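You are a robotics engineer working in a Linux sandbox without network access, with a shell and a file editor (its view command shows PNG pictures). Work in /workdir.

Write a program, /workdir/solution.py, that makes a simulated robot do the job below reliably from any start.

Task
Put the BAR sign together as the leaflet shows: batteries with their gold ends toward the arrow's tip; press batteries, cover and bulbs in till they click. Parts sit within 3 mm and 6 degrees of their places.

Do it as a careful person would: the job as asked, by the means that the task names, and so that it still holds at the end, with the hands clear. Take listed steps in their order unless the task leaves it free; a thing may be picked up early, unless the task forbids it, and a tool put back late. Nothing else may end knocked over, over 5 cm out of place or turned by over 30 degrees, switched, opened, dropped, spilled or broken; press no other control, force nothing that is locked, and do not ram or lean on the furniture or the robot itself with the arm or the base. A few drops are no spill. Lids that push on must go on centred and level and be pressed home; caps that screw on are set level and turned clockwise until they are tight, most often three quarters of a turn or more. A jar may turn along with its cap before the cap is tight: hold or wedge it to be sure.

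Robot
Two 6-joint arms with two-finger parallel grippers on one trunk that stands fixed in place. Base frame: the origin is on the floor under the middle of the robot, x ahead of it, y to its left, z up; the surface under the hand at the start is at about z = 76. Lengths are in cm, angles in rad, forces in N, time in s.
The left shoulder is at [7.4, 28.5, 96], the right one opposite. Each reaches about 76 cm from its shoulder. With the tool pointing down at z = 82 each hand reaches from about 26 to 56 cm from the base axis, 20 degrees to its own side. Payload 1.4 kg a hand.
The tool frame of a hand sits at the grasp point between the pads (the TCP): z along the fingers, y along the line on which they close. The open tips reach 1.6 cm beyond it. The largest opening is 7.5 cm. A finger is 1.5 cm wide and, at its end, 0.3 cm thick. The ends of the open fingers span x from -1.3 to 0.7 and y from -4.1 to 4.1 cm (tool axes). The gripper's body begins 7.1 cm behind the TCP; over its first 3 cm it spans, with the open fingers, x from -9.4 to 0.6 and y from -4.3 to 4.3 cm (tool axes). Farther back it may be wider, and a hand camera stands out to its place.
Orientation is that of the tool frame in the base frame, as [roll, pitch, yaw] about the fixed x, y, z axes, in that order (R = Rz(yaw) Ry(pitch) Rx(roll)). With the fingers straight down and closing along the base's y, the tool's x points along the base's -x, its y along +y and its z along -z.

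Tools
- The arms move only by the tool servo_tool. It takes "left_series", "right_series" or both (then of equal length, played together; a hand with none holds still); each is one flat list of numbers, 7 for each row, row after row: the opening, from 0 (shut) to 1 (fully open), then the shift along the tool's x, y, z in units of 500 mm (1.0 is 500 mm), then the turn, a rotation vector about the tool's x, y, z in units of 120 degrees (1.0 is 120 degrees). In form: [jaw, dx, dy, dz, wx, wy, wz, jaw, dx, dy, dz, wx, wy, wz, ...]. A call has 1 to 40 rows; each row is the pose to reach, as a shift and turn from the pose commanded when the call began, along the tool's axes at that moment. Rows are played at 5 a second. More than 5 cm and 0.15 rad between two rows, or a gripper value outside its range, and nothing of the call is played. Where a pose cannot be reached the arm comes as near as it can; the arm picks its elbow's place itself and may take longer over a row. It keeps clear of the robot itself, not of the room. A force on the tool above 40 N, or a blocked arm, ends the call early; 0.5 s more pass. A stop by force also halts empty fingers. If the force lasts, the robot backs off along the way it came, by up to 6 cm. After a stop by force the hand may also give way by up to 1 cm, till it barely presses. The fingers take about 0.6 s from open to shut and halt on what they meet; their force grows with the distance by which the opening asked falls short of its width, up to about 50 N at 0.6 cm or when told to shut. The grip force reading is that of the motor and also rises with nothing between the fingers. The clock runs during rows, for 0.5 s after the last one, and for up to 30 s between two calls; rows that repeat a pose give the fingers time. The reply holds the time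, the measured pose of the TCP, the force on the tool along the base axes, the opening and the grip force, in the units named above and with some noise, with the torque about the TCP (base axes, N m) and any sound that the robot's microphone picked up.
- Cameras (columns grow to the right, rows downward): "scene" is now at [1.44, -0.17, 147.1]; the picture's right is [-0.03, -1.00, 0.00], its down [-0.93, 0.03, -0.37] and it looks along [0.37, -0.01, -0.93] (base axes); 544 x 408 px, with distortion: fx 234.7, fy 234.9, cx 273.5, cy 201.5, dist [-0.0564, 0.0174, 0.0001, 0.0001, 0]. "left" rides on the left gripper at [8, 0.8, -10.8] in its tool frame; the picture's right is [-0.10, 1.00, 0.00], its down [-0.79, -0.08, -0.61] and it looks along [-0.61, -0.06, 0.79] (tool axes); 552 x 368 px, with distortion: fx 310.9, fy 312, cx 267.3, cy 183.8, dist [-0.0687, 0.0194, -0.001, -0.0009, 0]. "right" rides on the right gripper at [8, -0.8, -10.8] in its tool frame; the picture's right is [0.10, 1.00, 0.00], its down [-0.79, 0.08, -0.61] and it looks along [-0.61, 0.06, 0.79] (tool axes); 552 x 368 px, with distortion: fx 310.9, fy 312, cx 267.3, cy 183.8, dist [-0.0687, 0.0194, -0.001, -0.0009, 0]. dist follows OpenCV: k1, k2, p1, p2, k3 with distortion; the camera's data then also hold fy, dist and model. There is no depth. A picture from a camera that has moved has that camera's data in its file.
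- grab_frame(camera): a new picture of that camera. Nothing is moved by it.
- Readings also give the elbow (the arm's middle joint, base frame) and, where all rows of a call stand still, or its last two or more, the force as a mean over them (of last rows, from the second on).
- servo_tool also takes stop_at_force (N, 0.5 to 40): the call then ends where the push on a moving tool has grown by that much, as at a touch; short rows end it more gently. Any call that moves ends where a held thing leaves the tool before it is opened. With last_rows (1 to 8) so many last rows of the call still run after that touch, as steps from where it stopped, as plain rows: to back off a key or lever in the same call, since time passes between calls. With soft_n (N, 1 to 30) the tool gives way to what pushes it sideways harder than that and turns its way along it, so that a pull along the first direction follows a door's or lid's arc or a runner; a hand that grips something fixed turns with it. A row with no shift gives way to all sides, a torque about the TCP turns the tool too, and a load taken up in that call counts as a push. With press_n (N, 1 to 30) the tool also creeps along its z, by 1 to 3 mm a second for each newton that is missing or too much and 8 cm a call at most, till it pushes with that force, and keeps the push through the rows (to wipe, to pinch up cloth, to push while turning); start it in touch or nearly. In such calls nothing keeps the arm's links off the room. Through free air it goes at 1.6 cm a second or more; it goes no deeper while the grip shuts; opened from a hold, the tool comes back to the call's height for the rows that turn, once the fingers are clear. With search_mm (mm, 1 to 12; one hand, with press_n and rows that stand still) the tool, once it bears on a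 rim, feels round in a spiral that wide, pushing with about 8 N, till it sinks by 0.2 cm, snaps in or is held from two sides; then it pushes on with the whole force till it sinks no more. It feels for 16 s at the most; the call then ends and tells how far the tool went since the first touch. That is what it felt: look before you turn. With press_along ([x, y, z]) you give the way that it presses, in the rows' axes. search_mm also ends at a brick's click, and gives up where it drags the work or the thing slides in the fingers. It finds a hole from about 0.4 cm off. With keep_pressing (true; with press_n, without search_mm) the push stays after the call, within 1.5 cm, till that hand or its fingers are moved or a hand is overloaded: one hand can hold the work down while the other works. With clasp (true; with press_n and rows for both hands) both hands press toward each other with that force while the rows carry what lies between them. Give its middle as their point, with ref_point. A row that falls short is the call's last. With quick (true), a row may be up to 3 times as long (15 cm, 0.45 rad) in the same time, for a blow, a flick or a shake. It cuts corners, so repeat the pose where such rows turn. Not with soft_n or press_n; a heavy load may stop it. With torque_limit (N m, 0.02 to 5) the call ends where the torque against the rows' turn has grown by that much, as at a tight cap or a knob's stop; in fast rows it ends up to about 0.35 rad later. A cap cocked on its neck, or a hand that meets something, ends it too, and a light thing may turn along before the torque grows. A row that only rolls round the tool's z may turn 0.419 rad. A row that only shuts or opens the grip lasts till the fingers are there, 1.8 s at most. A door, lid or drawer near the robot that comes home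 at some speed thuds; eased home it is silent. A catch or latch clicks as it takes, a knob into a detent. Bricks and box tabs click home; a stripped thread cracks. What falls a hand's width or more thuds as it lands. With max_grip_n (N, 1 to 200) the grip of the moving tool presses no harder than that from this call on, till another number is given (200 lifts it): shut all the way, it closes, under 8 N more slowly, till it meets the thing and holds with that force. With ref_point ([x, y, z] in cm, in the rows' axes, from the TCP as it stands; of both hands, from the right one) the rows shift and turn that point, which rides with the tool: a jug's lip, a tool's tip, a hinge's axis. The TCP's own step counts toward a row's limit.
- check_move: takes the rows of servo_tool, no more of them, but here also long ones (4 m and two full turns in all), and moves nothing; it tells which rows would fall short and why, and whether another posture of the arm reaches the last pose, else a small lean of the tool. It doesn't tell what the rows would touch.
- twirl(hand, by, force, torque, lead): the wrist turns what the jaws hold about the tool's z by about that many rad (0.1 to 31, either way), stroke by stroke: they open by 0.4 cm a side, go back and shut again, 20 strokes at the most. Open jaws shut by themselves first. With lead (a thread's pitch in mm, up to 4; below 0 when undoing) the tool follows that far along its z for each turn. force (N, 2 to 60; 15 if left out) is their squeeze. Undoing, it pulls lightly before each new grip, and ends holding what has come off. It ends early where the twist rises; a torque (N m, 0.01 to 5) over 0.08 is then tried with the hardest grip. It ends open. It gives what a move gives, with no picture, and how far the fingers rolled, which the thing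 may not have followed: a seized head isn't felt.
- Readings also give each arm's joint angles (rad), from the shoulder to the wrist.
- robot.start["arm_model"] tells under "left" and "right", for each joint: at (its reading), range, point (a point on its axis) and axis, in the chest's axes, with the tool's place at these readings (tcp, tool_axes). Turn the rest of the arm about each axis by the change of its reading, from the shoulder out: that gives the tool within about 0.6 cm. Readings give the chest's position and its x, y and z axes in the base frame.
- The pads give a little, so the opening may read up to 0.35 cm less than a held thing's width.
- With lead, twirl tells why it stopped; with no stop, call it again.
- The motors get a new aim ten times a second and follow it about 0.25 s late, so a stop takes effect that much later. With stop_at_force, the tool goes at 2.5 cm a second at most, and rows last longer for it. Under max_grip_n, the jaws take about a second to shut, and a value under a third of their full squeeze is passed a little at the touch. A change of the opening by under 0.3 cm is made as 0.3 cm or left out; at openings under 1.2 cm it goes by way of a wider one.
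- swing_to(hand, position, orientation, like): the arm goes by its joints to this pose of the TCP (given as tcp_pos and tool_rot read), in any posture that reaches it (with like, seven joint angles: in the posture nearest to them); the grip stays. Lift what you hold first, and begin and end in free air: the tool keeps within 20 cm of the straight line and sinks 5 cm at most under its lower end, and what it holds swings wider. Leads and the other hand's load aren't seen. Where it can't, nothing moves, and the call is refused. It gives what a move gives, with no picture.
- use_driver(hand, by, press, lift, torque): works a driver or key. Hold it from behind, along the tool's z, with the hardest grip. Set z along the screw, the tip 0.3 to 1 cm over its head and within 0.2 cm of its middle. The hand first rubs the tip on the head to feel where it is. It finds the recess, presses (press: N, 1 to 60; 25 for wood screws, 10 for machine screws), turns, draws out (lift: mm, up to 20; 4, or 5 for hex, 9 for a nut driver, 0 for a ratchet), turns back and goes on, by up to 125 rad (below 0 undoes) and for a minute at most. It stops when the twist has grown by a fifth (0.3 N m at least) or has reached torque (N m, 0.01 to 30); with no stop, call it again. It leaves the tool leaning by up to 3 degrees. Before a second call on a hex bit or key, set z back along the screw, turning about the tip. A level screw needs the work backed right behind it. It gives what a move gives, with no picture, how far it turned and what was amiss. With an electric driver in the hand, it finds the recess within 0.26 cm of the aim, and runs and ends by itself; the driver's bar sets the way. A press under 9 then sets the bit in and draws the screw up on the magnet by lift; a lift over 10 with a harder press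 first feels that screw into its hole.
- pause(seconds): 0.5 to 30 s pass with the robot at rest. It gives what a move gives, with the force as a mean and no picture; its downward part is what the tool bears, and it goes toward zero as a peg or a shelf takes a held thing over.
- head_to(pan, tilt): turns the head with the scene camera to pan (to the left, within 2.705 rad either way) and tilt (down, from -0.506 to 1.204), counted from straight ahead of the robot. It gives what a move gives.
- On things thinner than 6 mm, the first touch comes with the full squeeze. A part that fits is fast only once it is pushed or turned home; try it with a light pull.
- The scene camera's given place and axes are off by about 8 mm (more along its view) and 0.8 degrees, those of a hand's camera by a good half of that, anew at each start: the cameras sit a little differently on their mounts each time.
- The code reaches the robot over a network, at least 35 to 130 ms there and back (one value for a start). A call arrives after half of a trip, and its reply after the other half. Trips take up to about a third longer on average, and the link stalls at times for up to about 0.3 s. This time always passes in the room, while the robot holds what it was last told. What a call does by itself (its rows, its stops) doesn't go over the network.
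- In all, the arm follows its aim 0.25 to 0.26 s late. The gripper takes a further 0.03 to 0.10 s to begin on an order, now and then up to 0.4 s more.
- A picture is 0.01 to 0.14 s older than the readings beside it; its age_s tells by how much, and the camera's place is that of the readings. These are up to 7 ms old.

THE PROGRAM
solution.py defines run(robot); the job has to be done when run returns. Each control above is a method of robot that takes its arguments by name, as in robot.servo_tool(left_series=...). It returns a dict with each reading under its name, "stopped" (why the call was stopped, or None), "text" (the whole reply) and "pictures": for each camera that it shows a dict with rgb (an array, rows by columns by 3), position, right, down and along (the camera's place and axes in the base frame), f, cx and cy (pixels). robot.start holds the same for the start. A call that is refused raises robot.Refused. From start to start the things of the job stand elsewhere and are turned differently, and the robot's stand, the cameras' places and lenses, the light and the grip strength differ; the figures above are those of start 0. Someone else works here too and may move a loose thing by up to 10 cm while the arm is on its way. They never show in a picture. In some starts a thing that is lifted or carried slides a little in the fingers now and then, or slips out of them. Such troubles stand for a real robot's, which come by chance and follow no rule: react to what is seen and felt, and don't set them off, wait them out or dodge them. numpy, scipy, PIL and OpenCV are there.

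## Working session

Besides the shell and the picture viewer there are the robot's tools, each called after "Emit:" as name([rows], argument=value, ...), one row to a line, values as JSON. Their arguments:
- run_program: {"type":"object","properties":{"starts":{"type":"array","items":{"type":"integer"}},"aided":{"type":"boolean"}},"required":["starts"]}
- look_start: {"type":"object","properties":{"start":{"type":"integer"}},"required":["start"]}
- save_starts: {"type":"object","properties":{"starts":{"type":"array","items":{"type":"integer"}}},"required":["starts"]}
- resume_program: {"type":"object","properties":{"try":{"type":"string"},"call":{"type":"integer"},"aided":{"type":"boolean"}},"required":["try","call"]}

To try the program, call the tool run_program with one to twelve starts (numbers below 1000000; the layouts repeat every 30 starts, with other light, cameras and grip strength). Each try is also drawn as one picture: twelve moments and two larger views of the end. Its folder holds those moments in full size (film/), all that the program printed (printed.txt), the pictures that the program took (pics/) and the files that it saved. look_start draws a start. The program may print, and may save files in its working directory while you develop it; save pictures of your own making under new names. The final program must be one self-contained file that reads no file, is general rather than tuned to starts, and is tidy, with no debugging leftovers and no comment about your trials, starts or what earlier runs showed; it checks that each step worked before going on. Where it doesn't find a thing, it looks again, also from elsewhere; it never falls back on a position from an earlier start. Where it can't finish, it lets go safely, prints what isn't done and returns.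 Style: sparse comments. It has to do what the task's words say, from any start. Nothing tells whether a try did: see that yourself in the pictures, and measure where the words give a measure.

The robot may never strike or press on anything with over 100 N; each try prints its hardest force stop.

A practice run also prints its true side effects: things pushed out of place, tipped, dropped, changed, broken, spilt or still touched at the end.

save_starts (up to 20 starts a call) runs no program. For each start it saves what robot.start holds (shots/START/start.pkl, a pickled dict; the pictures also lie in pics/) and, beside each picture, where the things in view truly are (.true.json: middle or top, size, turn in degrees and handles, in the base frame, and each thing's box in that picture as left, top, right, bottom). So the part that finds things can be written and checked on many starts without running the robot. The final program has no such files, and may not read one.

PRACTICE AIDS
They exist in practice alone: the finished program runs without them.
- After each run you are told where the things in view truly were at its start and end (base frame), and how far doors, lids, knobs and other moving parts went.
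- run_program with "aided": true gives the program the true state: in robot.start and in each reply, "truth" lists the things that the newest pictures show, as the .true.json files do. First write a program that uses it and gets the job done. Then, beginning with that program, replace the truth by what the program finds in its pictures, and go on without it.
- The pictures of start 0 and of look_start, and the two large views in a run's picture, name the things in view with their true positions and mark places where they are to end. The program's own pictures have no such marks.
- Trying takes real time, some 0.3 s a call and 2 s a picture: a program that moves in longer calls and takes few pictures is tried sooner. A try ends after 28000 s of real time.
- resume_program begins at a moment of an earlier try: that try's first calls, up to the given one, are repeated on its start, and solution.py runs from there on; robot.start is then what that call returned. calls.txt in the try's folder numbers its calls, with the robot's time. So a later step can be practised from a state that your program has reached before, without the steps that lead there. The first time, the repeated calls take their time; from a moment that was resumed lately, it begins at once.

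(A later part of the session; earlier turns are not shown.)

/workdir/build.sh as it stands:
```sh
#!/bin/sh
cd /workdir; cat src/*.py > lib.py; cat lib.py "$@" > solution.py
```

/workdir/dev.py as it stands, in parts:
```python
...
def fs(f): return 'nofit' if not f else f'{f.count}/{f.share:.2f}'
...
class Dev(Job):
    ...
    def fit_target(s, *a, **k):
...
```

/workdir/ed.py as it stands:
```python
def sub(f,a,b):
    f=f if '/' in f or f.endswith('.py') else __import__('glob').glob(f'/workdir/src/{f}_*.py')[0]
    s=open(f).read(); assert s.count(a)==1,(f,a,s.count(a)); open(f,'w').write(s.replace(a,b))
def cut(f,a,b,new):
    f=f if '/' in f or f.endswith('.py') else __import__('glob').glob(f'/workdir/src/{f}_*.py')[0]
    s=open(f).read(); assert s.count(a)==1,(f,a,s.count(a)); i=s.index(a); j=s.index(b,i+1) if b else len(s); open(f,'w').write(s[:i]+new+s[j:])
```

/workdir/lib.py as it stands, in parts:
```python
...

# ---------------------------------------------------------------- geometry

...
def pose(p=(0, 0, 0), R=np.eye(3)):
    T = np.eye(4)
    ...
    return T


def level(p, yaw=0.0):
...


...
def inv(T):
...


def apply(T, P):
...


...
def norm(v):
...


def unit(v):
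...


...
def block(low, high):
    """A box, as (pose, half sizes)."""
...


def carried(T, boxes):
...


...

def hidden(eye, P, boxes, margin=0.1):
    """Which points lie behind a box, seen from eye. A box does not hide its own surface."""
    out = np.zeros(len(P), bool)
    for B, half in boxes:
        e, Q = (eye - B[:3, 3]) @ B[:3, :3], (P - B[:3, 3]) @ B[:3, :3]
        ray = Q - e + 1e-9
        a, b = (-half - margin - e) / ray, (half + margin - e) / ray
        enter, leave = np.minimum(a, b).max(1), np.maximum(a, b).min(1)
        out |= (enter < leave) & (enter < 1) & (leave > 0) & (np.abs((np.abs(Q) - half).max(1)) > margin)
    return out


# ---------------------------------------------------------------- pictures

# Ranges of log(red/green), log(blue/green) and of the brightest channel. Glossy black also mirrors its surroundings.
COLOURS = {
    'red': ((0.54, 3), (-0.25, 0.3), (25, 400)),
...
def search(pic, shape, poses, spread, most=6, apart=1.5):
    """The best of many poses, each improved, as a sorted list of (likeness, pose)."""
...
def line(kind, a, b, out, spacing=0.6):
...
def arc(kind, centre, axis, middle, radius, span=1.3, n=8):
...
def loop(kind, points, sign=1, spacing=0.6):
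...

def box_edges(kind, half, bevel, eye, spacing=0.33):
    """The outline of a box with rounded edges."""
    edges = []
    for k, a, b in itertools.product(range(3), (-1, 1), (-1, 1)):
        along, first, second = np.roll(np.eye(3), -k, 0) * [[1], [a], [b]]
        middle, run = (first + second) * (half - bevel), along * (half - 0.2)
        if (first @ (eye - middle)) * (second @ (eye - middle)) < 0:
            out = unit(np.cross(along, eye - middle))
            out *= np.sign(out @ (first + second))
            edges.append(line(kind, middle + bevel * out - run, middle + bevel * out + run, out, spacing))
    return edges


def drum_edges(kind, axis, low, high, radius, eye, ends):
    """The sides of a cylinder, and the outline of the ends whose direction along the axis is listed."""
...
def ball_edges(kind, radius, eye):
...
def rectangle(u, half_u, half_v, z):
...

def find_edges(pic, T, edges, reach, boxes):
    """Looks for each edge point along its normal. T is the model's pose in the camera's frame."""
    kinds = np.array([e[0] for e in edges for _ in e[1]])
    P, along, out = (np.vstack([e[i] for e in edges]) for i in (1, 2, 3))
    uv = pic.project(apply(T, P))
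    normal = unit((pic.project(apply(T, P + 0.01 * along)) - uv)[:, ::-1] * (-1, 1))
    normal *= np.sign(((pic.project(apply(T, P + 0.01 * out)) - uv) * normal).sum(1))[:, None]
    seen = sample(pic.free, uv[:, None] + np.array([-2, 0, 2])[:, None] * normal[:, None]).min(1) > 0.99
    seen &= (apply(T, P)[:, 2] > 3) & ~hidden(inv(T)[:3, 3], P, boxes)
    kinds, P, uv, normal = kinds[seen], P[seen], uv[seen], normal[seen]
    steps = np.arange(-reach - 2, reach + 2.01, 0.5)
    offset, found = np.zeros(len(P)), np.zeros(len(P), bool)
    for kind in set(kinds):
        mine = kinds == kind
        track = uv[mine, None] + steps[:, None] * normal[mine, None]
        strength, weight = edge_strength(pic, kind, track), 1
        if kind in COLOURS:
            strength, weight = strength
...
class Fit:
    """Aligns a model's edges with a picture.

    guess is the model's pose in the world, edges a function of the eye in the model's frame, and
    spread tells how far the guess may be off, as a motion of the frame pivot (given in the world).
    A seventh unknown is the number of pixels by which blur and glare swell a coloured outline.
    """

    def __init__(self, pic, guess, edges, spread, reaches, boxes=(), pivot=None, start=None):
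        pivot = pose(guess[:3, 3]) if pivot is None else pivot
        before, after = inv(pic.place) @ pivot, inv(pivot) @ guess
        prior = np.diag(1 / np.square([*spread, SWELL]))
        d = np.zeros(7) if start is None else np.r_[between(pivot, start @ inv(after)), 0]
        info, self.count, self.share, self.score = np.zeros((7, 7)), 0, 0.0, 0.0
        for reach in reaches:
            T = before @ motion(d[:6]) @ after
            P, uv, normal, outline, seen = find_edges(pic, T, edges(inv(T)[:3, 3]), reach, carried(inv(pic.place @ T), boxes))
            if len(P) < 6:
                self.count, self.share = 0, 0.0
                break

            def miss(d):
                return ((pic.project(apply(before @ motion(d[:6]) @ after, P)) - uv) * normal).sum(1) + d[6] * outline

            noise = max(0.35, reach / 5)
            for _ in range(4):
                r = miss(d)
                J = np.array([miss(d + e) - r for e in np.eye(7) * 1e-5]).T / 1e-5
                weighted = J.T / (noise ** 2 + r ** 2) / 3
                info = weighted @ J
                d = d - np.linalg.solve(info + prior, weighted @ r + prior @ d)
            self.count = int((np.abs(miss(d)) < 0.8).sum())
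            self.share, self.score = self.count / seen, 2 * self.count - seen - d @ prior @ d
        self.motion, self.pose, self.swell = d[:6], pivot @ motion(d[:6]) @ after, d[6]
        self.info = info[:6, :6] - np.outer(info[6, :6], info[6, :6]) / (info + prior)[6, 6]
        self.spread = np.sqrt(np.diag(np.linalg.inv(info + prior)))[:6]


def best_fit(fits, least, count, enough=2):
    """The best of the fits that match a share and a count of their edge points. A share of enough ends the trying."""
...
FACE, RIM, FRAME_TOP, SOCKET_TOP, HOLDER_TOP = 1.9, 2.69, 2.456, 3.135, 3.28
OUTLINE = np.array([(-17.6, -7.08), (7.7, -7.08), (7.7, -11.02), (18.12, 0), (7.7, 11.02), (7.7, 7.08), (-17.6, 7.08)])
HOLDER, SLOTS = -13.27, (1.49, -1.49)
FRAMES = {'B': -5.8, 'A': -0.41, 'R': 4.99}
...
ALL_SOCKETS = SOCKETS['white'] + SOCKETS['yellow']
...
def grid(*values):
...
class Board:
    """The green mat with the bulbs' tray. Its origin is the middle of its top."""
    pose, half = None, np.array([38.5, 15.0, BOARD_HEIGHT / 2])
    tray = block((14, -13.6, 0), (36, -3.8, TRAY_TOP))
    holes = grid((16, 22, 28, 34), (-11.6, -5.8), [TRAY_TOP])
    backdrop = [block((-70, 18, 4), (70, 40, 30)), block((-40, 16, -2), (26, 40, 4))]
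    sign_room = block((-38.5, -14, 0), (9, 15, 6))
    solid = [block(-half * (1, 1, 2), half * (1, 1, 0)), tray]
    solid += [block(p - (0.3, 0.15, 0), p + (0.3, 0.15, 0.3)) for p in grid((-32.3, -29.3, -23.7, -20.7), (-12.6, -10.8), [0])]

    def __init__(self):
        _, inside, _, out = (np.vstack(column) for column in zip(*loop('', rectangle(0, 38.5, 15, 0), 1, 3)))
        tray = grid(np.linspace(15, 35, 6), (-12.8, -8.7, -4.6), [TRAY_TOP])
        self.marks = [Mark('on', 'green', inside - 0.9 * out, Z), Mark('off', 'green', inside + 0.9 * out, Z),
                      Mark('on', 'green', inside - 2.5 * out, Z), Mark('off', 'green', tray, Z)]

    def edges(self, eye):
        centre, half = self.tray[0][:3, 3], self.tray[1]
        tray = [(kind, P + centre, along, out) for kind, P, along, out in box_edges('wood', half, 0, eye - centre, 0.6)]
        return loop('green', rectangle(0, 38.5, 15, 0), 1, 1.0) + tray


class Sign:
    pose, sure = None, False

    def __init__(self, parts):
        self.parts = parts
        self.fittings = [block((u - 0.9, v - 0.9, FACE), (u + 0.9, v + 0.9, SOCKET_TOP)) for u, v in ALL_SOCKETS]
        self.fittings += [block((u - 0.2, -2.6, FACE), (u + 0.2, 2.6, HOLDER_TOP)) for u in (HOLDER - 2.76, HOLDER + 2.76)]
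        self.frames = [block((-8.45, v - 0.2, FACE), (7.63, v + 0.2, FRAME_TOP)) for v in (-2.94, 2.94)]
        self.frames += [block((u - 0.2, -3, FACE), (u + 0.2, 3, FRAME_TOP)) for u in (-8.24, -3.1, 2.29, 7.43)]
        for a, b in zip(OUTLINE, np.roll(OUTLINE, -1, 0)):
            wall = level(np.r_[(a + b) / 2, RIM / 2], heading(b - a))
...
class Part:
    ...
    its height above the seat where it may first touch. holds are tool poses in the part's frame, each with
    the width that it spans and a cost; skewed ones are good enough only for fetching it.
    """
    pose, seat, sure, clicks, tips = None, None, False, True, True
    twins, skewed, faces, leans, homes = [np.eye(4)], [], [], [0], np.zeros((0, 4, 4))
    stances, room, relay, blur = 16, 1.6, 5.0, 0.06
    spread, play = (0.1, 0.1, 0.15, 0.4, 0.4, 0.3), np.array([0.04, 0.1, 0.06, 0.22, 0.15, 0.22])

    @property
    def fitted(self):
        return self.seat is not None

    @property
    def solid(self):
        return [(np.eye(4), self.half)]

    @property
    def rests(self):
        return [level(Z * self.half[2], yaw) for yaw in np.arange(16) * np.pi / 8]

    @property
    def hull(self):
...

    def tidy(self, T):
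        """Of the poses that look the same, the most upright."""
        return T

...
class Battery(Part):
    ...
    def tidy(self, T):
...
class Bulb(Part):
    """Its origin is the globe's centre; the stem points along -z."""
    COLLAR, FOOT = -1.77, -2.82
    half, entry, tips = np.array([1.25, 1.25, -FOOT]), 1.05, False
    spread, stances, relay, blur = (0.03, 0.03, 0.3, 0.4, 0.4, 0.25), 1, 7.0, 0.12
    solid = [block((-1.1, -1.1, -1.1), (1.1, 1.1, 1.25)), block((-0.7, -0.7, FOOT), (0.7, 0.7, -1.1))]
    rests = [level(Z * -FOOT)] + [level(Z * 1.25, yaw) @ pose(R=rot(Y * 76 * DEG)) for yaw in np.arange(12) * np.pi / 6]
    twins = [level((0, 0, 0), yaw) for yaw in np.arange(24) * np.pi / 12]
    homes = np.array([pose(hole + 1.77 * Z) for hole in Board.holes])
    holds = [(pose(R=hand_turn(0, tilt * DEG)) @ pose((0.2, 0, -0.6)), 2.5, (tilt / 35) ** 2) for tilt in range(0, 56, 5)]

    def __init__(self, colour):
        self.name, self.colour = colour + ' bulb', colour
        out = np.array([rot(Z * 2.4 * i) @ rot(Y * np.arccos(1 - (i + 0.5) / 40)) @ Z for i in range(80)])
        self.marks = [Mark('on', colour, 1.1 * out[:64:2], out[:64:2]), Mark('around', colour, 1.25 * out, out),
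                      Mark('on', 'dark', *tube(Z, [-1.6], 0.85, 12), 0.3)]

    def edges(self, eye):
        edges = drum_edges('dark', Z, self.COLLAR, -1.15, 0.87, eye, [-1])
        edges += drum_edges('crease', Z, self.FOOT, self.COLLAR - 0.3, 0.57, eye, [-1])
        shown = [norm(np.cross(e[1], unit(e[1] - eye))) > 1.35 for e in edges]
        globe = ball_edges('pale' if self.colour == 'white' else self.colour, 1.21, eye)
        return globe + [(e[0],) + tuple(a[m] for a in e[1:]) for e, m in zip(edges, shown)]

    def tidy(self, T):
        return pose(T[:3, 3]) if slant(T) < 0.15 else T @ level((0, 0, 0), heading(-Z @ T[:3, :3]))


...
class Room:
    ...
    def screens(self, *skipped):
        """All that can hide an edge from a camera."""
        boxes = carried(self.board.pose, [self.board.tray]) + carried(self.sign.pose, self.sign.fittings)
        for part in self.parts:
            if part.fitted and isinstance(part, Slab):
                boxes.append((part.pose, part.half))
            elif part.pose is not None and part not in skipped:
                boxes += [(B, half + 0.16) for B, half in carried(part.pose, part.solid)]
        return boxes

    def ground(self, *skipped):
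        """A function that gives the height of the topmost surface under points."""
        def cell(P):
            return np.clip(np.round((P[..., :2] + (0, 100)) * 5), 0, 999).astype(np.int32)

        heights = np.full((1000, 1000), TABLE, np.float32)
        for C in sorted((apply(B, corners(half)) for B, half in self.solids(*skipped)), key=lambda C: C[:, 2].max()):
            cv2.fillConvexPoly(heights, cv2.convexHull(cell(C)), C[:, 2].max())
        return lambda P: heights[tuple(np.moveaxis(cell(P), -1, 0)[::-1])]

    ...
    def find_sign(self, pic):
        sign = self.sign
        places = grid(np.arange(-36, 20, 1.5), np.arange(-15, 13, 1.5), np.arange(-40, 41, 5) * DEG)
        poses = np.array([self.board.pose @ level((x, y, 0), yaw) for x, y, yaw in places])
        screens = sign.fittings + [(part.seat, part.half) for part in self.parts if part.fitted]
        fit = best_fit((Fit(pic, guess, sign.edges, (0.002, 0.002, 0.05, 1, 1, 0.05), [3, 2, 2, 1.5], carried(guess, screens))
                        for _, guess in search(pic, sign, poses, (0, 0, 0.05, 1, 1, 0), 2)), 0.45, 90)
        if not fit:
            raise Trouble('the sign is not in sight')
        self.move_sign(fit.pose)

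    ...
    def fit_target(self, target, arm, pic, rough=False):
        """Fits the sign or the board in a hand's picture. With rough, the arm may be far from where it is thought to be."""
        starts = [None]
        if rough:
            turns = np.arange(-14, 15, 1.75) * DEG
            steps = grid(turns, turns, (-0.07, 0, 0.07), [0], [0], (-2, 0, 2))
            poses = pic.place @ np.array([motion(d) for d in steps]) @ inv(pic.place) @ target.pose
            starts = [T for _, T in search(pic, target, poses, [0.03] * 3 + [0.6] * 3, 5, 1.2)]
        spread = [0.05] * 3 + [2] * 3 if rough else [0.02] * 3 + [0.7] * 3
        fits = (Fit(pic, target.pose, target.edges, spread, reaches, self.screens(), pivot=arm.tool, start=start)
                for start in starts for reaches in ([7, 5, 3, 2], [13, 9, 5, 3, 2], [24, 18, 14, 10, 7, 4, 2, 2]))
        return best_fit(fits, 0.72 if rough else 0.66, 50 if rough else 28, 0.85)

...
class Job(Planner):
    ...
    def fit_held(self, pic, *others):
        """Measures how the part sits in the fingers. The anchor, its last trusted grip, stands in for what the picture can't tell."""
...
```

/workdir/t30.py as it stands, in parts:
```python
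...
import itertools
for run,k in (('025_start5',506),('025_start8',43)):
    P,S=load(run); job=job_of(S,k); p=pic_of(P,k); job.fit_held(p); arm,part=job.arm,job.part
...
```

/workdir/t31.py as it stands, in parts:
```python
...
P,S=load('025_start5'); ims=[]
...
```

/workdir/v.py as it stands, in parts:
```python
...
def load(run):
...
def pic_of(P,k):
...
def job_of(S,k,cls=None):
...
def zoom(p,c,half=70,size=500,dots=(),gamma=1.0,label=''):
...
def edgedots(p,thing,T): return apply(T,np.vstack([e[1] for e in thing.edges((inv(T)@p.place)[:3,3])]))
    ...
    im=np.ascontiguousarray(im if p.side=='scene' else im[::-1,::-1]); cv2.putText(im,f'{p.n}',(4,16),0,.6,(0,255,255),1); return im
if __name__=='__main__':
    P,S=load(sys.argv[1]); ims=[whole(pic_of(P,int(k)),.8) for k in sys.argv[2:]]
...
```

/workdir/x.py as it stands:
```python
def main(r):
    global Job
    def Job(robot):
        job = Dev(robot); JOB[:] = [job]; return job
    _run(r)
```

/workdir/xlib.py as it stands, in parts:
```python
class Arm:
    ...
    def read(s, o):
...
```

View /workdir/v/a.png

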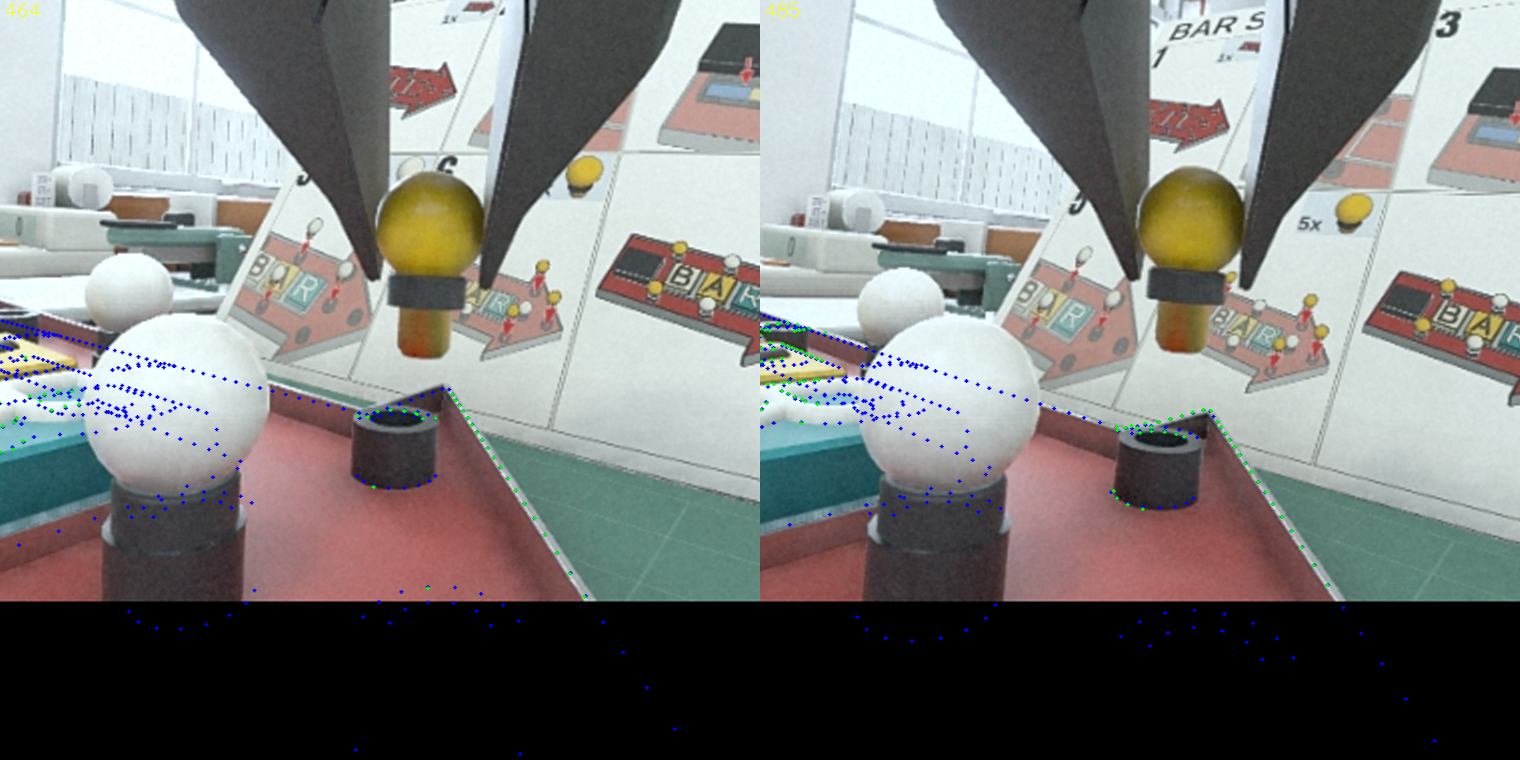

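```bash
cd /workdir; python3 - <<'E'
from ed import *
cut('a','def hidden(','# ------' if False else '', '''def hidden(eye, P, boxes, margin=0.1):
    """Which points lie behind a box, or a ball (a box of one size), seen from eye. Neither hides its own outline."""
    out = np.zeros(len(P), bool)
    for B, half in boxes:
        e, Q = (eye - B[:3, 3]) @ B[:3, :3], (P - B[:3, 3]) @ B[:3, :3]
        ray = Q - e + 1e-9
        if np.isscalar(half):
            out |= (norm(np.cross(e, unit(ray))) < half + margin) & (norm(ray) > norm(e)) & (ray @ e < 0)
            continue
        a, b = (-half - margin - e) / ray, (half + margin - e) / ray
        enter, leave = np.minimum(a, b).max(1), np.maximum(a, b).min(1)
        out |= (enter < leave) & (enter < 1) & (leave > 0) & (np.abs((np.abs(Q) - half).max(1)) > margin)
    return out


''')
sub('b','''def box_edges(''','''def placed(T, edges, eye):
    """The edges of a model that stands at T; edges is a function of the eye in that model's frame."""
    return [(kind, apply(T, P), along @ T[:3, :3].T, out @ T[:3, :3].T) for kind, P, along, out in edges(apply(inv(T), eye))]


def trimmed(edges, keep):
    return [(kind, *(column[keep(columns[0])] for column in columns)) for kind, *columns in edges]


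def box_edges(''')
cut('d','''        centre, half = self.tray[0][:3, 3], self.tray[1]''','''

class Sign''','''        tray = placed(self.tray[0], lambda eye: box_edges('wood', self.tray[1], 0, eye, 0.6), eye)
        return loop('green', rectangle(0, 38.5, 15, 0), 1, 1.0) + tray
''')
cut('d','''    def edges(self, eye):
        edges = loop('ridge\'''','''

class Part''','''    @staticmethod
    def socket_edges(eye):
        near = unit(eye * (1, 1, 0))
        edges = [arc('on red', FACE * Z, Z, near, 0.966)]
        if unit(eye)[2] < 0.6:
            edges += drum_edges('hole', Z, FACE, SOCKET_TOP, 0.966, eye, [])
        if unit(eye - SOCKET_TOP * Z)[2] > 0.3:
            edges += [arc('on red', SOCKET_TOP * Z, Z, -near, 0.966), arc('hole', SOCKET_TOP * Z, Z, -near, 0.62, n=6)]
        return edges

    def edges(self, eye):
        slabs = {part.name: part for part in self.parts if part.fitted and isinstance(part, Slab)}
        edges = loop('bright', rectangle(FRAMES['A'], 8.04, 3.14, FRAME_TOP))
        for letter, u in FRAMES.items():
            edges += [] if 'tile ' + letter in slabs else loop('bright', rectangle(u, 2.235, 2.736, FRAME_TOP), -1)
        for s in () if 'cover' in slabs else (-1, 1):
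            z = FACE if s * eye[1] > 2.59 else 2.06
            edges.append(line('on red', (HOLDER - 2.5, s * 2.59, z), (HOLDER + 2.5, s * 2.59, z), s * Y))
            z = FACE if s * (eye[0] - HOLDER) > 2.96 else HOLDER_TOP
            edges.append(line('on red', (HOLDER + s * 2.96, -2.5, z), (HOLDER + s * 2.96, 2.5, z), s * X))
        for part in slabs.values():
            edges += trimmed(placed(part.seat, part.edges, eye), lambda P: P[:, 2] > FRAME_TOP + 0.15)
        edges = trimmed(edges, lambda P: unit(eye - P)[:, 2] > 0.3) + loop('ridge', np.c_[OUTLINE, np.full(7, RIM)])
        for u, v in ALL_SOCKETS:
            edges += placed(pose((u, v, 0)), self.socket_edges, eye)
        for part in self.parts:
            edges += placed(part.seat, part.globe, eye) if part.fitted and isinstance(part, Bulb) else []
        return edges
''')
cut('d','''    def edges(self, eye):
        edges = drum_edges('dark\'''','''    def tidy(self, T):
        return pose(T[:3, 3])''','''    def globe(self, eye):
        return ball_edges('pale' if self.colour == 'white' else self.colour, 1.21, eye)

    def edges(self, eye):
        base = drum_edges('dark', Z, self.COLLAR, -1.15, 0.87, eye, [-1])
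        base += drum_edges('crease', Z, self.FOOT, self.COLLAR - 0.3, 0.57, eye, [-1])
        return self.globe(eye) + trimmed(base, lambda P: norm(np.cross(P, unit(P - eye))) > 1.35)

''')
sub('d','''    rests = [level(Z * -FOOT)]''','''    screen = [(np.eye(4), 1.25), block((-0.85, -0.85, FOOT), (0.85, 0.85, -1.3))]
    rests = [level(Z * -FOOT)]''')
sub('d','''    @property
    def rests(self):''','''    @property
    def screen(self):
        return [(np.eye(4), self.half)] if self.fitted else [(B, half + 0.16) for B, half in self.solid]

    @property
    def rests(self):''')
cut('f','''        boxes = carried(self.board.pose, [self.board.tray]) + carried(self.sign.pose''','''    def ground(''','''        boxes = carried(self.board.pose, [self.board.tray]) + carried(self.sign.pose, self.sign.fittings)
        return boxes + [box for part in self.parts if part.pose is not None and part not in skipped for box in carried(part.pose, part.screen)]

''')
sub('f',"screens = sign.fittings + [(part.seat, part.half) for part in self.parts if part.fitted]","screens = sign.fittings + [box for part in self.parts if part.fitted for box in carried(part.seat, part.screen)]")
E
./build.sh dev.py x.py; python3 t31.py
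```

```text
464 23/0.50 [-0.08  0.14  0.47] [-0.04 -0.32  0.6 ] [0.04 0.06 0.05] [67.06 -0.81 80.11]
464 44/0.28 [-0.06  0.19  0.04] [-0.65 -0.61  0.93] [0.02 0.03 0.03] [66.73 -0.88 80.37]
464 121/0.68 [-0.36  0.66 -0.56] [-0.06 -0.46  0.47] [0.01 0.01 0.02] [66.27 -0.69 80.98]
485 68/0.72 [-0.2   0.24 -0.01] [ 0.03 -0.47  0.7 ] [0.02 0.02 0.07] [66.77 -0.84 80.51]
485 74/0.72 [-0.2   0.25 -0.07] [ 0.27 -0.25  0.85] [0.02 0.02 0.03] [66.7  -0.88 80.54]
485 91/0.66 [-0.11  0.14 -0.13] [0.01 0.13 1.19] [0.02 0.03 0.03] [66.63 -1.01 80.5 ]
506 81/0.83 [-0.12  0.17  0.01] [ 0.12 -0.37  0.78] [0.01 0.01 0.03] [66.74 -0.94 80.43]
506 82/0.80 [-0.12  0.17  0.01] [ 0.16 -0.36  0.8 ] [0.01 0.01 0.03] [66.74 -0.95 80.43]
506 79/0.81 [-0.12  0.18  0.01] [ 0.11 -0.38  0.78] [0.01 0.01 0.03] [66.74 -0.94 80.43]
```

```bash
cd /workdir; cat > t31.py <<'E'
exec(open('v.py').read().split("if __name__")[0])
P,S=load('025_start5'); ims=[]
for k in (464,485,506):
    job=job_of(S,k); p=pic_of(P,k); job.fit_held(p); arm=job.arm
    F=[Fit(p,job.sign.pose,job.sign.edges,[0.02]*3+[0.7]*3,reaches,job.screens(),pivot=arm.tool) for reaches in ([7, 5, 3, 2], [13, 9, 5, 3, 2], [24, 18, 14, 10, 7, 4, 2, 2])]
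    f=max(F,key=lambda f:f.score); print(k,[round(f.score) for f in F],fs(f),f.swell)
    T=inv(p.place)@f.pose
    Pp,uv,n,o,seen=find_edges(p,T,job.sign.edges(inv(T)[:3,3]),2,carried(inv(f.pose),job.screens()))
    E=edgedots(p,job.sign,f.pose); E=E[~hidden(p.place[:3,3],E,job.screens())]
    ims.append(zoom(p,(370,130),190,760,[(E,(255,0,0)),(uv,(0,255,0))],.7)[200:650])
    print([ (t['name'],t['centre']) for t in p.truth if 'bulb' in t['name'] or 'sign' in t['name']])
cv2.imwrite('v/a.png',np.vstack([np.hstack(ims[:2]),np.hstack([ims[2],ims[2]*0])]))
E
python3 t31.py
```

```text
464 [-1, -68, 60] 121/0.68 0.46816293525494007
[('yellow globe bulb', [48.9, -26.5, 79.9]), ('yellow globe bulb', [67.0, -0.1, 83.9]), ('white globe bulb', [61.0, -0.1, 81.2]), ('white globe bulb', [66.0, 10.1, 81.2]), ('yellow globe bulb', [34.9, -44.9, 78.0]), ('yellow globe bulb', [54.7, -44.5, 79.9]), ('white globe bulb', [56.0, 10.1, 81.2]), ('yellow globe bulb', [48.9, -32.5, 79.9]), ('arrow sign', [61.0, 9.9, 78.8])]
485 [41, 44, 41] 74/0.72 0.2626262094261998
[('yellow globe bulb', [48.9, -26.5, 79.9]), ('yellow globe bulb', [66.7, 0.0, 84.4]), ('white globe bulb', [61.0, -0.1, 81.2]), ('white globe bulb', [66.0, 10.1, 81.2]), ('yellow globe bulb', [34.9, -44.9, 78.0]), ('yellow globe bulb', [54.7, -44.5, 79.9]), ('white globe bulb', [56.0, 10.1, 81.2]), ('yellow globe bulb', [48.9, -32.5, 79.9]), ('arrow sign', [61.0, 9.9, 78.8])]
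506 [63, 61, 59] 81/0.83 0.11858519920077189
[('yellow globe bulb', [48.9, -26.5, 79.9]), ('yellow globe bulb', [66.7, 0.3, 84.3]), ('white globe bulb', [61.0, -0.1, 81.2]), ('white globe bulb', [66.0, 10.1, 81.2]), ('yellow globe bulb', [34.9, -44.9, 78.0]), ('yellow globe bulb', [54.7, -44.5, 79.9]), ('white globe bulb', [56.0, 10.1, 81.2]), ('yellow globe bulb', [48.9, -32.5, 79.9]), ('arrow sign', [61.0, 9.9, 78.8])]
```

View /workdir/v/a.png

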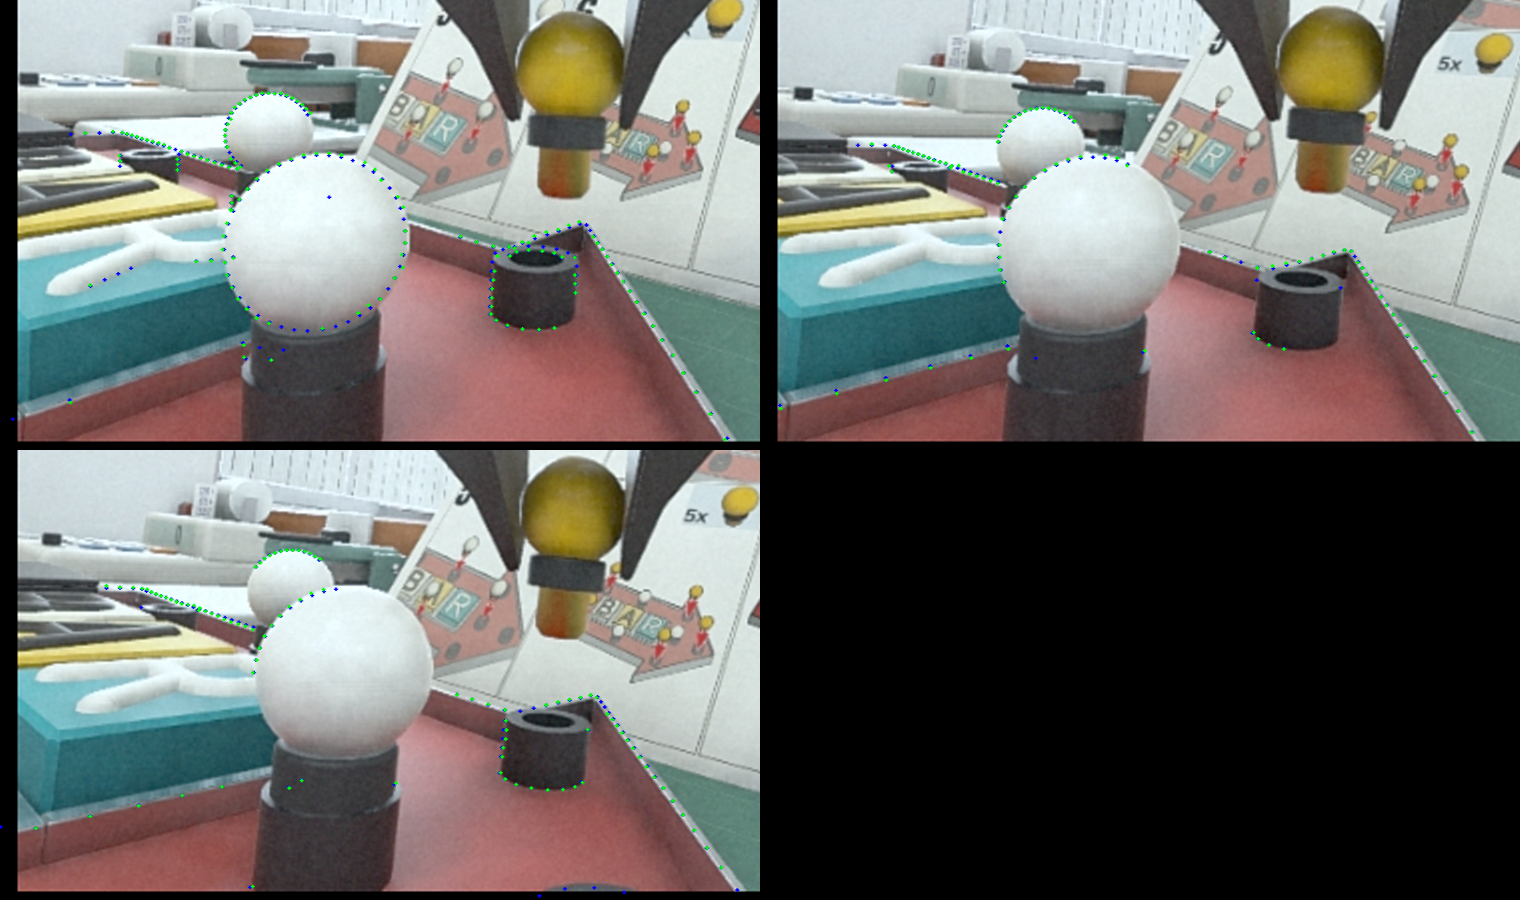

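```bash
cd /workdir; python3 - <<'E'
from ed import *
cut('a','def hidden(','', '''def hidden(eye, P, boxes, own=False):
    """Which points lie behind a box, or a ball (a box of one size). A model's own boxes hide nothing close to them."""
    out = np.zeros(len(P), bool)
    for B, half in boxes:
        e, Q = (eye - B[:3, 3]) @ B[:3, :3], (P - B[:3, 3]) @ B[:3, :3]
        ray = Q - e + 1e-9
        if np.isscalar(half):
            out |= (norm(np.cross(e, unit(ray))) < half + 0.1) & (norm(ray) > norm(e)) & (ray @ e < 0)
            continue
        a, b = (-half - 0.1 - e) / ray, (half + 0.1 - e) / ray
        enter, leave, gap = np.minimum(a, b).max(1), np.maximum(a, b).min(1), (np.abs(Q) - half).max(1)
        out |= (enter < leave) & (enter < 1) & (leave > 0) & (gap > 0.12 if own else np.abs(gap) > 0.1)
    return out


''')
sub('b','def find_edges(pic, T, edges, reach, boxes):','def find_edges(pic, T, edges, reach, boxes, own):')
sub('b',"""    seen &= (apply(T, P)[:, 2] > 3) & ~hidden(inv(T)[:3, 3], P, boxes)
""","""    seen &= apply(T, P)[:, 2] > 3
    seen[seen] = ~(hidden(inv(T)[:3, 3], P[seen], boxes) | hidden(inv(T)[:3, 3], P[seen], own, True))
""")
cut('b','''    guess is the model's pose in the world''','''        pivot = pose(guess''','''    guess is the model's pose in the world, edges a function of the eye in the model's frame, and
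    spread tells how far the guess may be off, as a motion of the frame pivot (given in the world).
    Edges can be hidden by boxes in the world and by own ones, given in the model's frame.
    A seventh unknown is the number of pixels by which blur and glare swell a coloured outline.
    """

    def __init__(self, pic, guess, edges, spread, reaches, boxes=(), pivot=None, start=None, own=()):
''')
sub('b',"reach, carried(inv(pic.place @ T), boxes))","reach, carried(inv(pic.place @ T), boxes), own)")
sub('d',"""    holes = grid((16,""","""    screen = [tray]
    holes = grid((16,""")
sub('d',"""    @staticmethod
    def socket_edges(eye):
        near = unit(eye * (1, 1, 0))
        edges = [arc('on red', FACE * Z, Z, near, 0.966)]
        if unit(eye)[2] < 0.6:
            edges += drum_edges('hole', Z, FACE, SOCKET_TOP, 0.966, eye, [])
        if unit(eye - SOCKET_TOP * Z)[2] > 0.3:
            edges += [arc('on red', SOCKET_TOP * Z, Z, -near, 0.966), arc('hole', SOCKET_TOP * Z, Z, -near, 0.62, n=6)]
        return edges
""","""    @property
    def screen(self):
        return self.fittings + [box for part in self.parts if part.fitted for box in carried(part.seat, part.screen)]

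    def socket_edges(self, top, eye):
        near, steep = unit((eye - top) * (1, 1, 0)), unit(eye - top)[2]
        edges = [arc('on red', top + (FACE - SOCKET_TOP) * Z, Z, near, 0.966)]
        if steep < 0.55:
            edges += placed(pose(top), lambda eye: drum_edges('hole', Z, FACE - SOCKET_TOP, 0, 0.966, eye, []), eye)
        for part in self.parts:
            if part.fitted and norm(part.seat[:2, 3] - top[:2]) < 1:
                return edges + placed(part.seat, part.globe, eye)
        return edges + [arc('on red', top, Z, -near, 0.966), arc('hole', top, Z, -near, 0.62, n=6)] * int(steep > 0.3)
""")
cut('d',"""        for u, v in ALL_SOCKETS:
            edges += placed(""","""

class Part""","""        return edges + [edge for u, v in ALL_SOCKETS for edge in self.socket_edges(np.array([u, v, SOCKET_TOP]), eye)]
""")
cut('f',"""        boxes = carried(self.board.pose, [self.board.tray]) + carried(self.sign.pose""","""    def ground(""","""        things = [thing for thing in [self.board, self.sign] + self.loose if thing.pose is not None and thing not in skipped]
        return [box for thing in things for box in carried(thing.pose, thing.screen)]

""")
cut('f',"""        screens = sign.fittings + [box""","""                        for _, guess in search(pic, sign""","""        fit = best_fit((Fit(pic, guess, sign.edges, (0.002, 0.002, 0.05, 1, 1, 0.05), [3, 2, 2, 1.5], own=sign.screen)
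""")
sub('f',"reaches, self.screens(), pivot=arm.tool, start=start)","reaches, self.screens(target), arm.tool, start, target.screen)")
E
./build.sh dev.py x.py; sed -i 's/reaches,job.screens(),pivot=arm.tool)/reaches,job.screens(job.sign),pivot=arm.tool,own=job.sign.screen)/; s/2,carried(inv(f.pose),job.screens()))/2,carried(inv(f.pose),job.screens(job.sign)),job.sign.screen)/; s/E=E\[~hidden(p.place\[:3,3\],E,job.screens())\]/E=E[~hidden(p.place[:3,3],E,carried(f.pose,job.sign.screen),True)]/; /print(\[ (t/d' t31.py; cat >> t31.py <<'E'
for k in (464,485,506):
    job=job_of(S,k); p=pic_of(P,k); job.fit_held(p); f=job.fit_target(job.sign,job.arm,p)
    tb=[t['centre'] for t in p.truth if 'yellow globe' in t['name'] and t['centre'][2]>83][0]
    print(k,fs(f),f and job.part.pose[:3,3]-apply(f.pose,(9.6,6,SOCKET_TOP+1.77)),'true',np.array(tb)-(67.0,0.5,81.2))
E
python3 t31.py
```

```text
464 [-131, -98, 69] 128/0.70 0.5592170989434787
485 [21, 67, 67] 113/0.72 0.49432418796640126
506 [72, 74, 85] 121/0.78 0.4177659431602288
464 128/0.70 [ 0.18 -0.56  2.67] true [ 0.  -0.6  2.7]
485 113/0.72 [-0.24 -0.48  3.26] true [-0.3 -0.5  3.2]
506 121/0.78 [-0.25 -0.27  3.08] true [-0.3 -0.2  3.1]
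```

```bash
cd /workdir; cat t28.py t29.py obs.py
```

```text
from v import *
import re
def cases(run,pat='bulb'):
    txt=open(f'runs/{run}/out.txt').read().split('ADVANCE ')
    for blk in txt[1:]:
        if not re.match('.*?'+pat,blk.split('\n')[0]) or 'pressed True' not in blk: continue
        obs=[(int(m[1]),np.array(m[2].split(),float),np.array(m[3].split(','),float)) for m in re.finditer(r'(?m)^(\d+) +obs \[(.*?)\].* T\[(.*?)\]',blk)]
        held=int(re.search(r'(?m)^(\d+) +held',blk)[1])
        yield blk[:3],held,obs
if __name__=='__main__':
  for run in sys.argv[1:]:
    P,S=load(run)
    for name,held,obs in cases(run):
        p=pic_of(P,obs[0][0]); j=job_of(S,obs[0][0]); ray=unit((j.arm.tool@j.grip-p.place)[:3,3]); side=unit(np.cross(Z,ray)); up=np.cross(ray,side)
        e=np.array([o-(T-obs[-1][2]) for k,o,T in obs])
        print(run[4:],held,name,f'view {np.arccos(-ray[2])/DEG:.0f} depth',np.round(e@ray*10,1)[[0,1,-1]],'up',np.round(e@up*10,1)[[0,1,-1]],'side',np.round(e@side*10,1)[[0,1,-1]])
from t28 import *
import pickle
C=[]
for run in ('025_start12','025_start2','025_start5'):
    P,S=load(run)
    for name,held,obs in cases(run):
        ks=[held]+[o[0] for o in obs[:2]]
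        pics=[pic_of(P,k) for k in ks]; places=[job_of(S,min(c for c in S if c>k)).place for k in ks[1:]]
        C.append((name,[S[k] for k in ks],pics,places,[T-obs[-1][2]+(0,0,.08) for k,o,T in obs[:2]]))
    del P
def trial(label,R=1.238,collar=.87,stem=.57,foot=-2.82,col=-1.77):
    def edges(self, eye):
        edges = drum_edges('dark', Z, col, -1.15, collar, eye, [-1])
        edges += drum_edges('crease', Z, foot, col - 0.3, stem, eye, [-1])
        shown = [norm(np.cross(e[1], unit(e[1] - eye))) > 1.35 for e in edges]
        globe = ball_edges('pale' if self.colour == 'white' else self.colour, R, eye)
        return globe + [(e[0],) + tuple(a[m] for a in e[1:]) for e, m in zip(edges, shown)]
    Bulb.edges=edges; E=[]
    for name,states,pics,places,trues in C:
        j=job_of({0:states[0]},0); f=j.fit_held(pics[0],j.grip); g=anchor=j.grip; e=[]
        for st,p,place,true in zip(states[1:],pics[1:],places,trues):
            j=job_of({0:st},0); j.grip,j.anchor=g,anchor; f=j.fit_held(p); g=j.grip
            ray=unit((j.part.pose-p.place)[:3,3]); side=unit(np.cross(Z,ray)); up=np.cross(ray,side)
            d=(j.part.pose-place)[:3,3]-true; e.append([d@ray*10,d@up*10,f.share if f else 0,f.swell if f else 0])
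        E.append([name=='whi',*np.mean(e,0)])
    E=np.array(E); w=E[:,0]>0
    print(label,'white',E[w,1:].mean(0),'sd',E[w,1].std().round(2),'yellow',E[~w,1:].mean(0),'sd',E[~w,1].std().round(2))
trial('base'); trial('R1.21',R=1.21); trial('R1.21 c.85',R=1.21,collar=.85); trial('+foot',R=1.215,collar=.85,foot=-2.76);trial('+col',R=1.215,collar=.85,foot=-2.76,col=-1.73); trial('+stem',R=1.215,collar=.85,foot=-2.76,stem=.54)
import sys,re,glob
for d in sorted(glob.glob(f'/workdir/runs/{sys.argv[1]}*')):
    out=[]
    for l in open(d+'/out.txt'):
        m=re.match(r'(\d+) ADVANCE (.*?) \[',l)
        if m: name=m[1]+':'+m[2].replace('tile ','').replace(' bulb','')[:3]; first=True
        m=re.search(r'obs \[(.*?)\] \[(.*?)\] sign (\S+) held (\S+)',l)
        if m and (len(sys.argv)<3 or re.search(sys.argv[2],name)):
            if first: out.append('\n '+name); first=False
            o=[round(float(v)*10) if i<2 else round(float(v)*10,1) for i,v in enumerate(m[1].split())]
            out.append(f" ({o[0]},{o[1]},{o[2]}){'s?'*(m[3]=='nofit')}{'h?'*(m[4]=='nofit')}")
        m=re.search(r'F \[(.*?)\].*snap',l)
        if m and (len(sys.argv)<3 or re.search(sys.argv[2],name)): out.append(f' snap{float(m[1].split()[2]):.0f}')
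    print(d.split('/')[-1],''.join(out))
```

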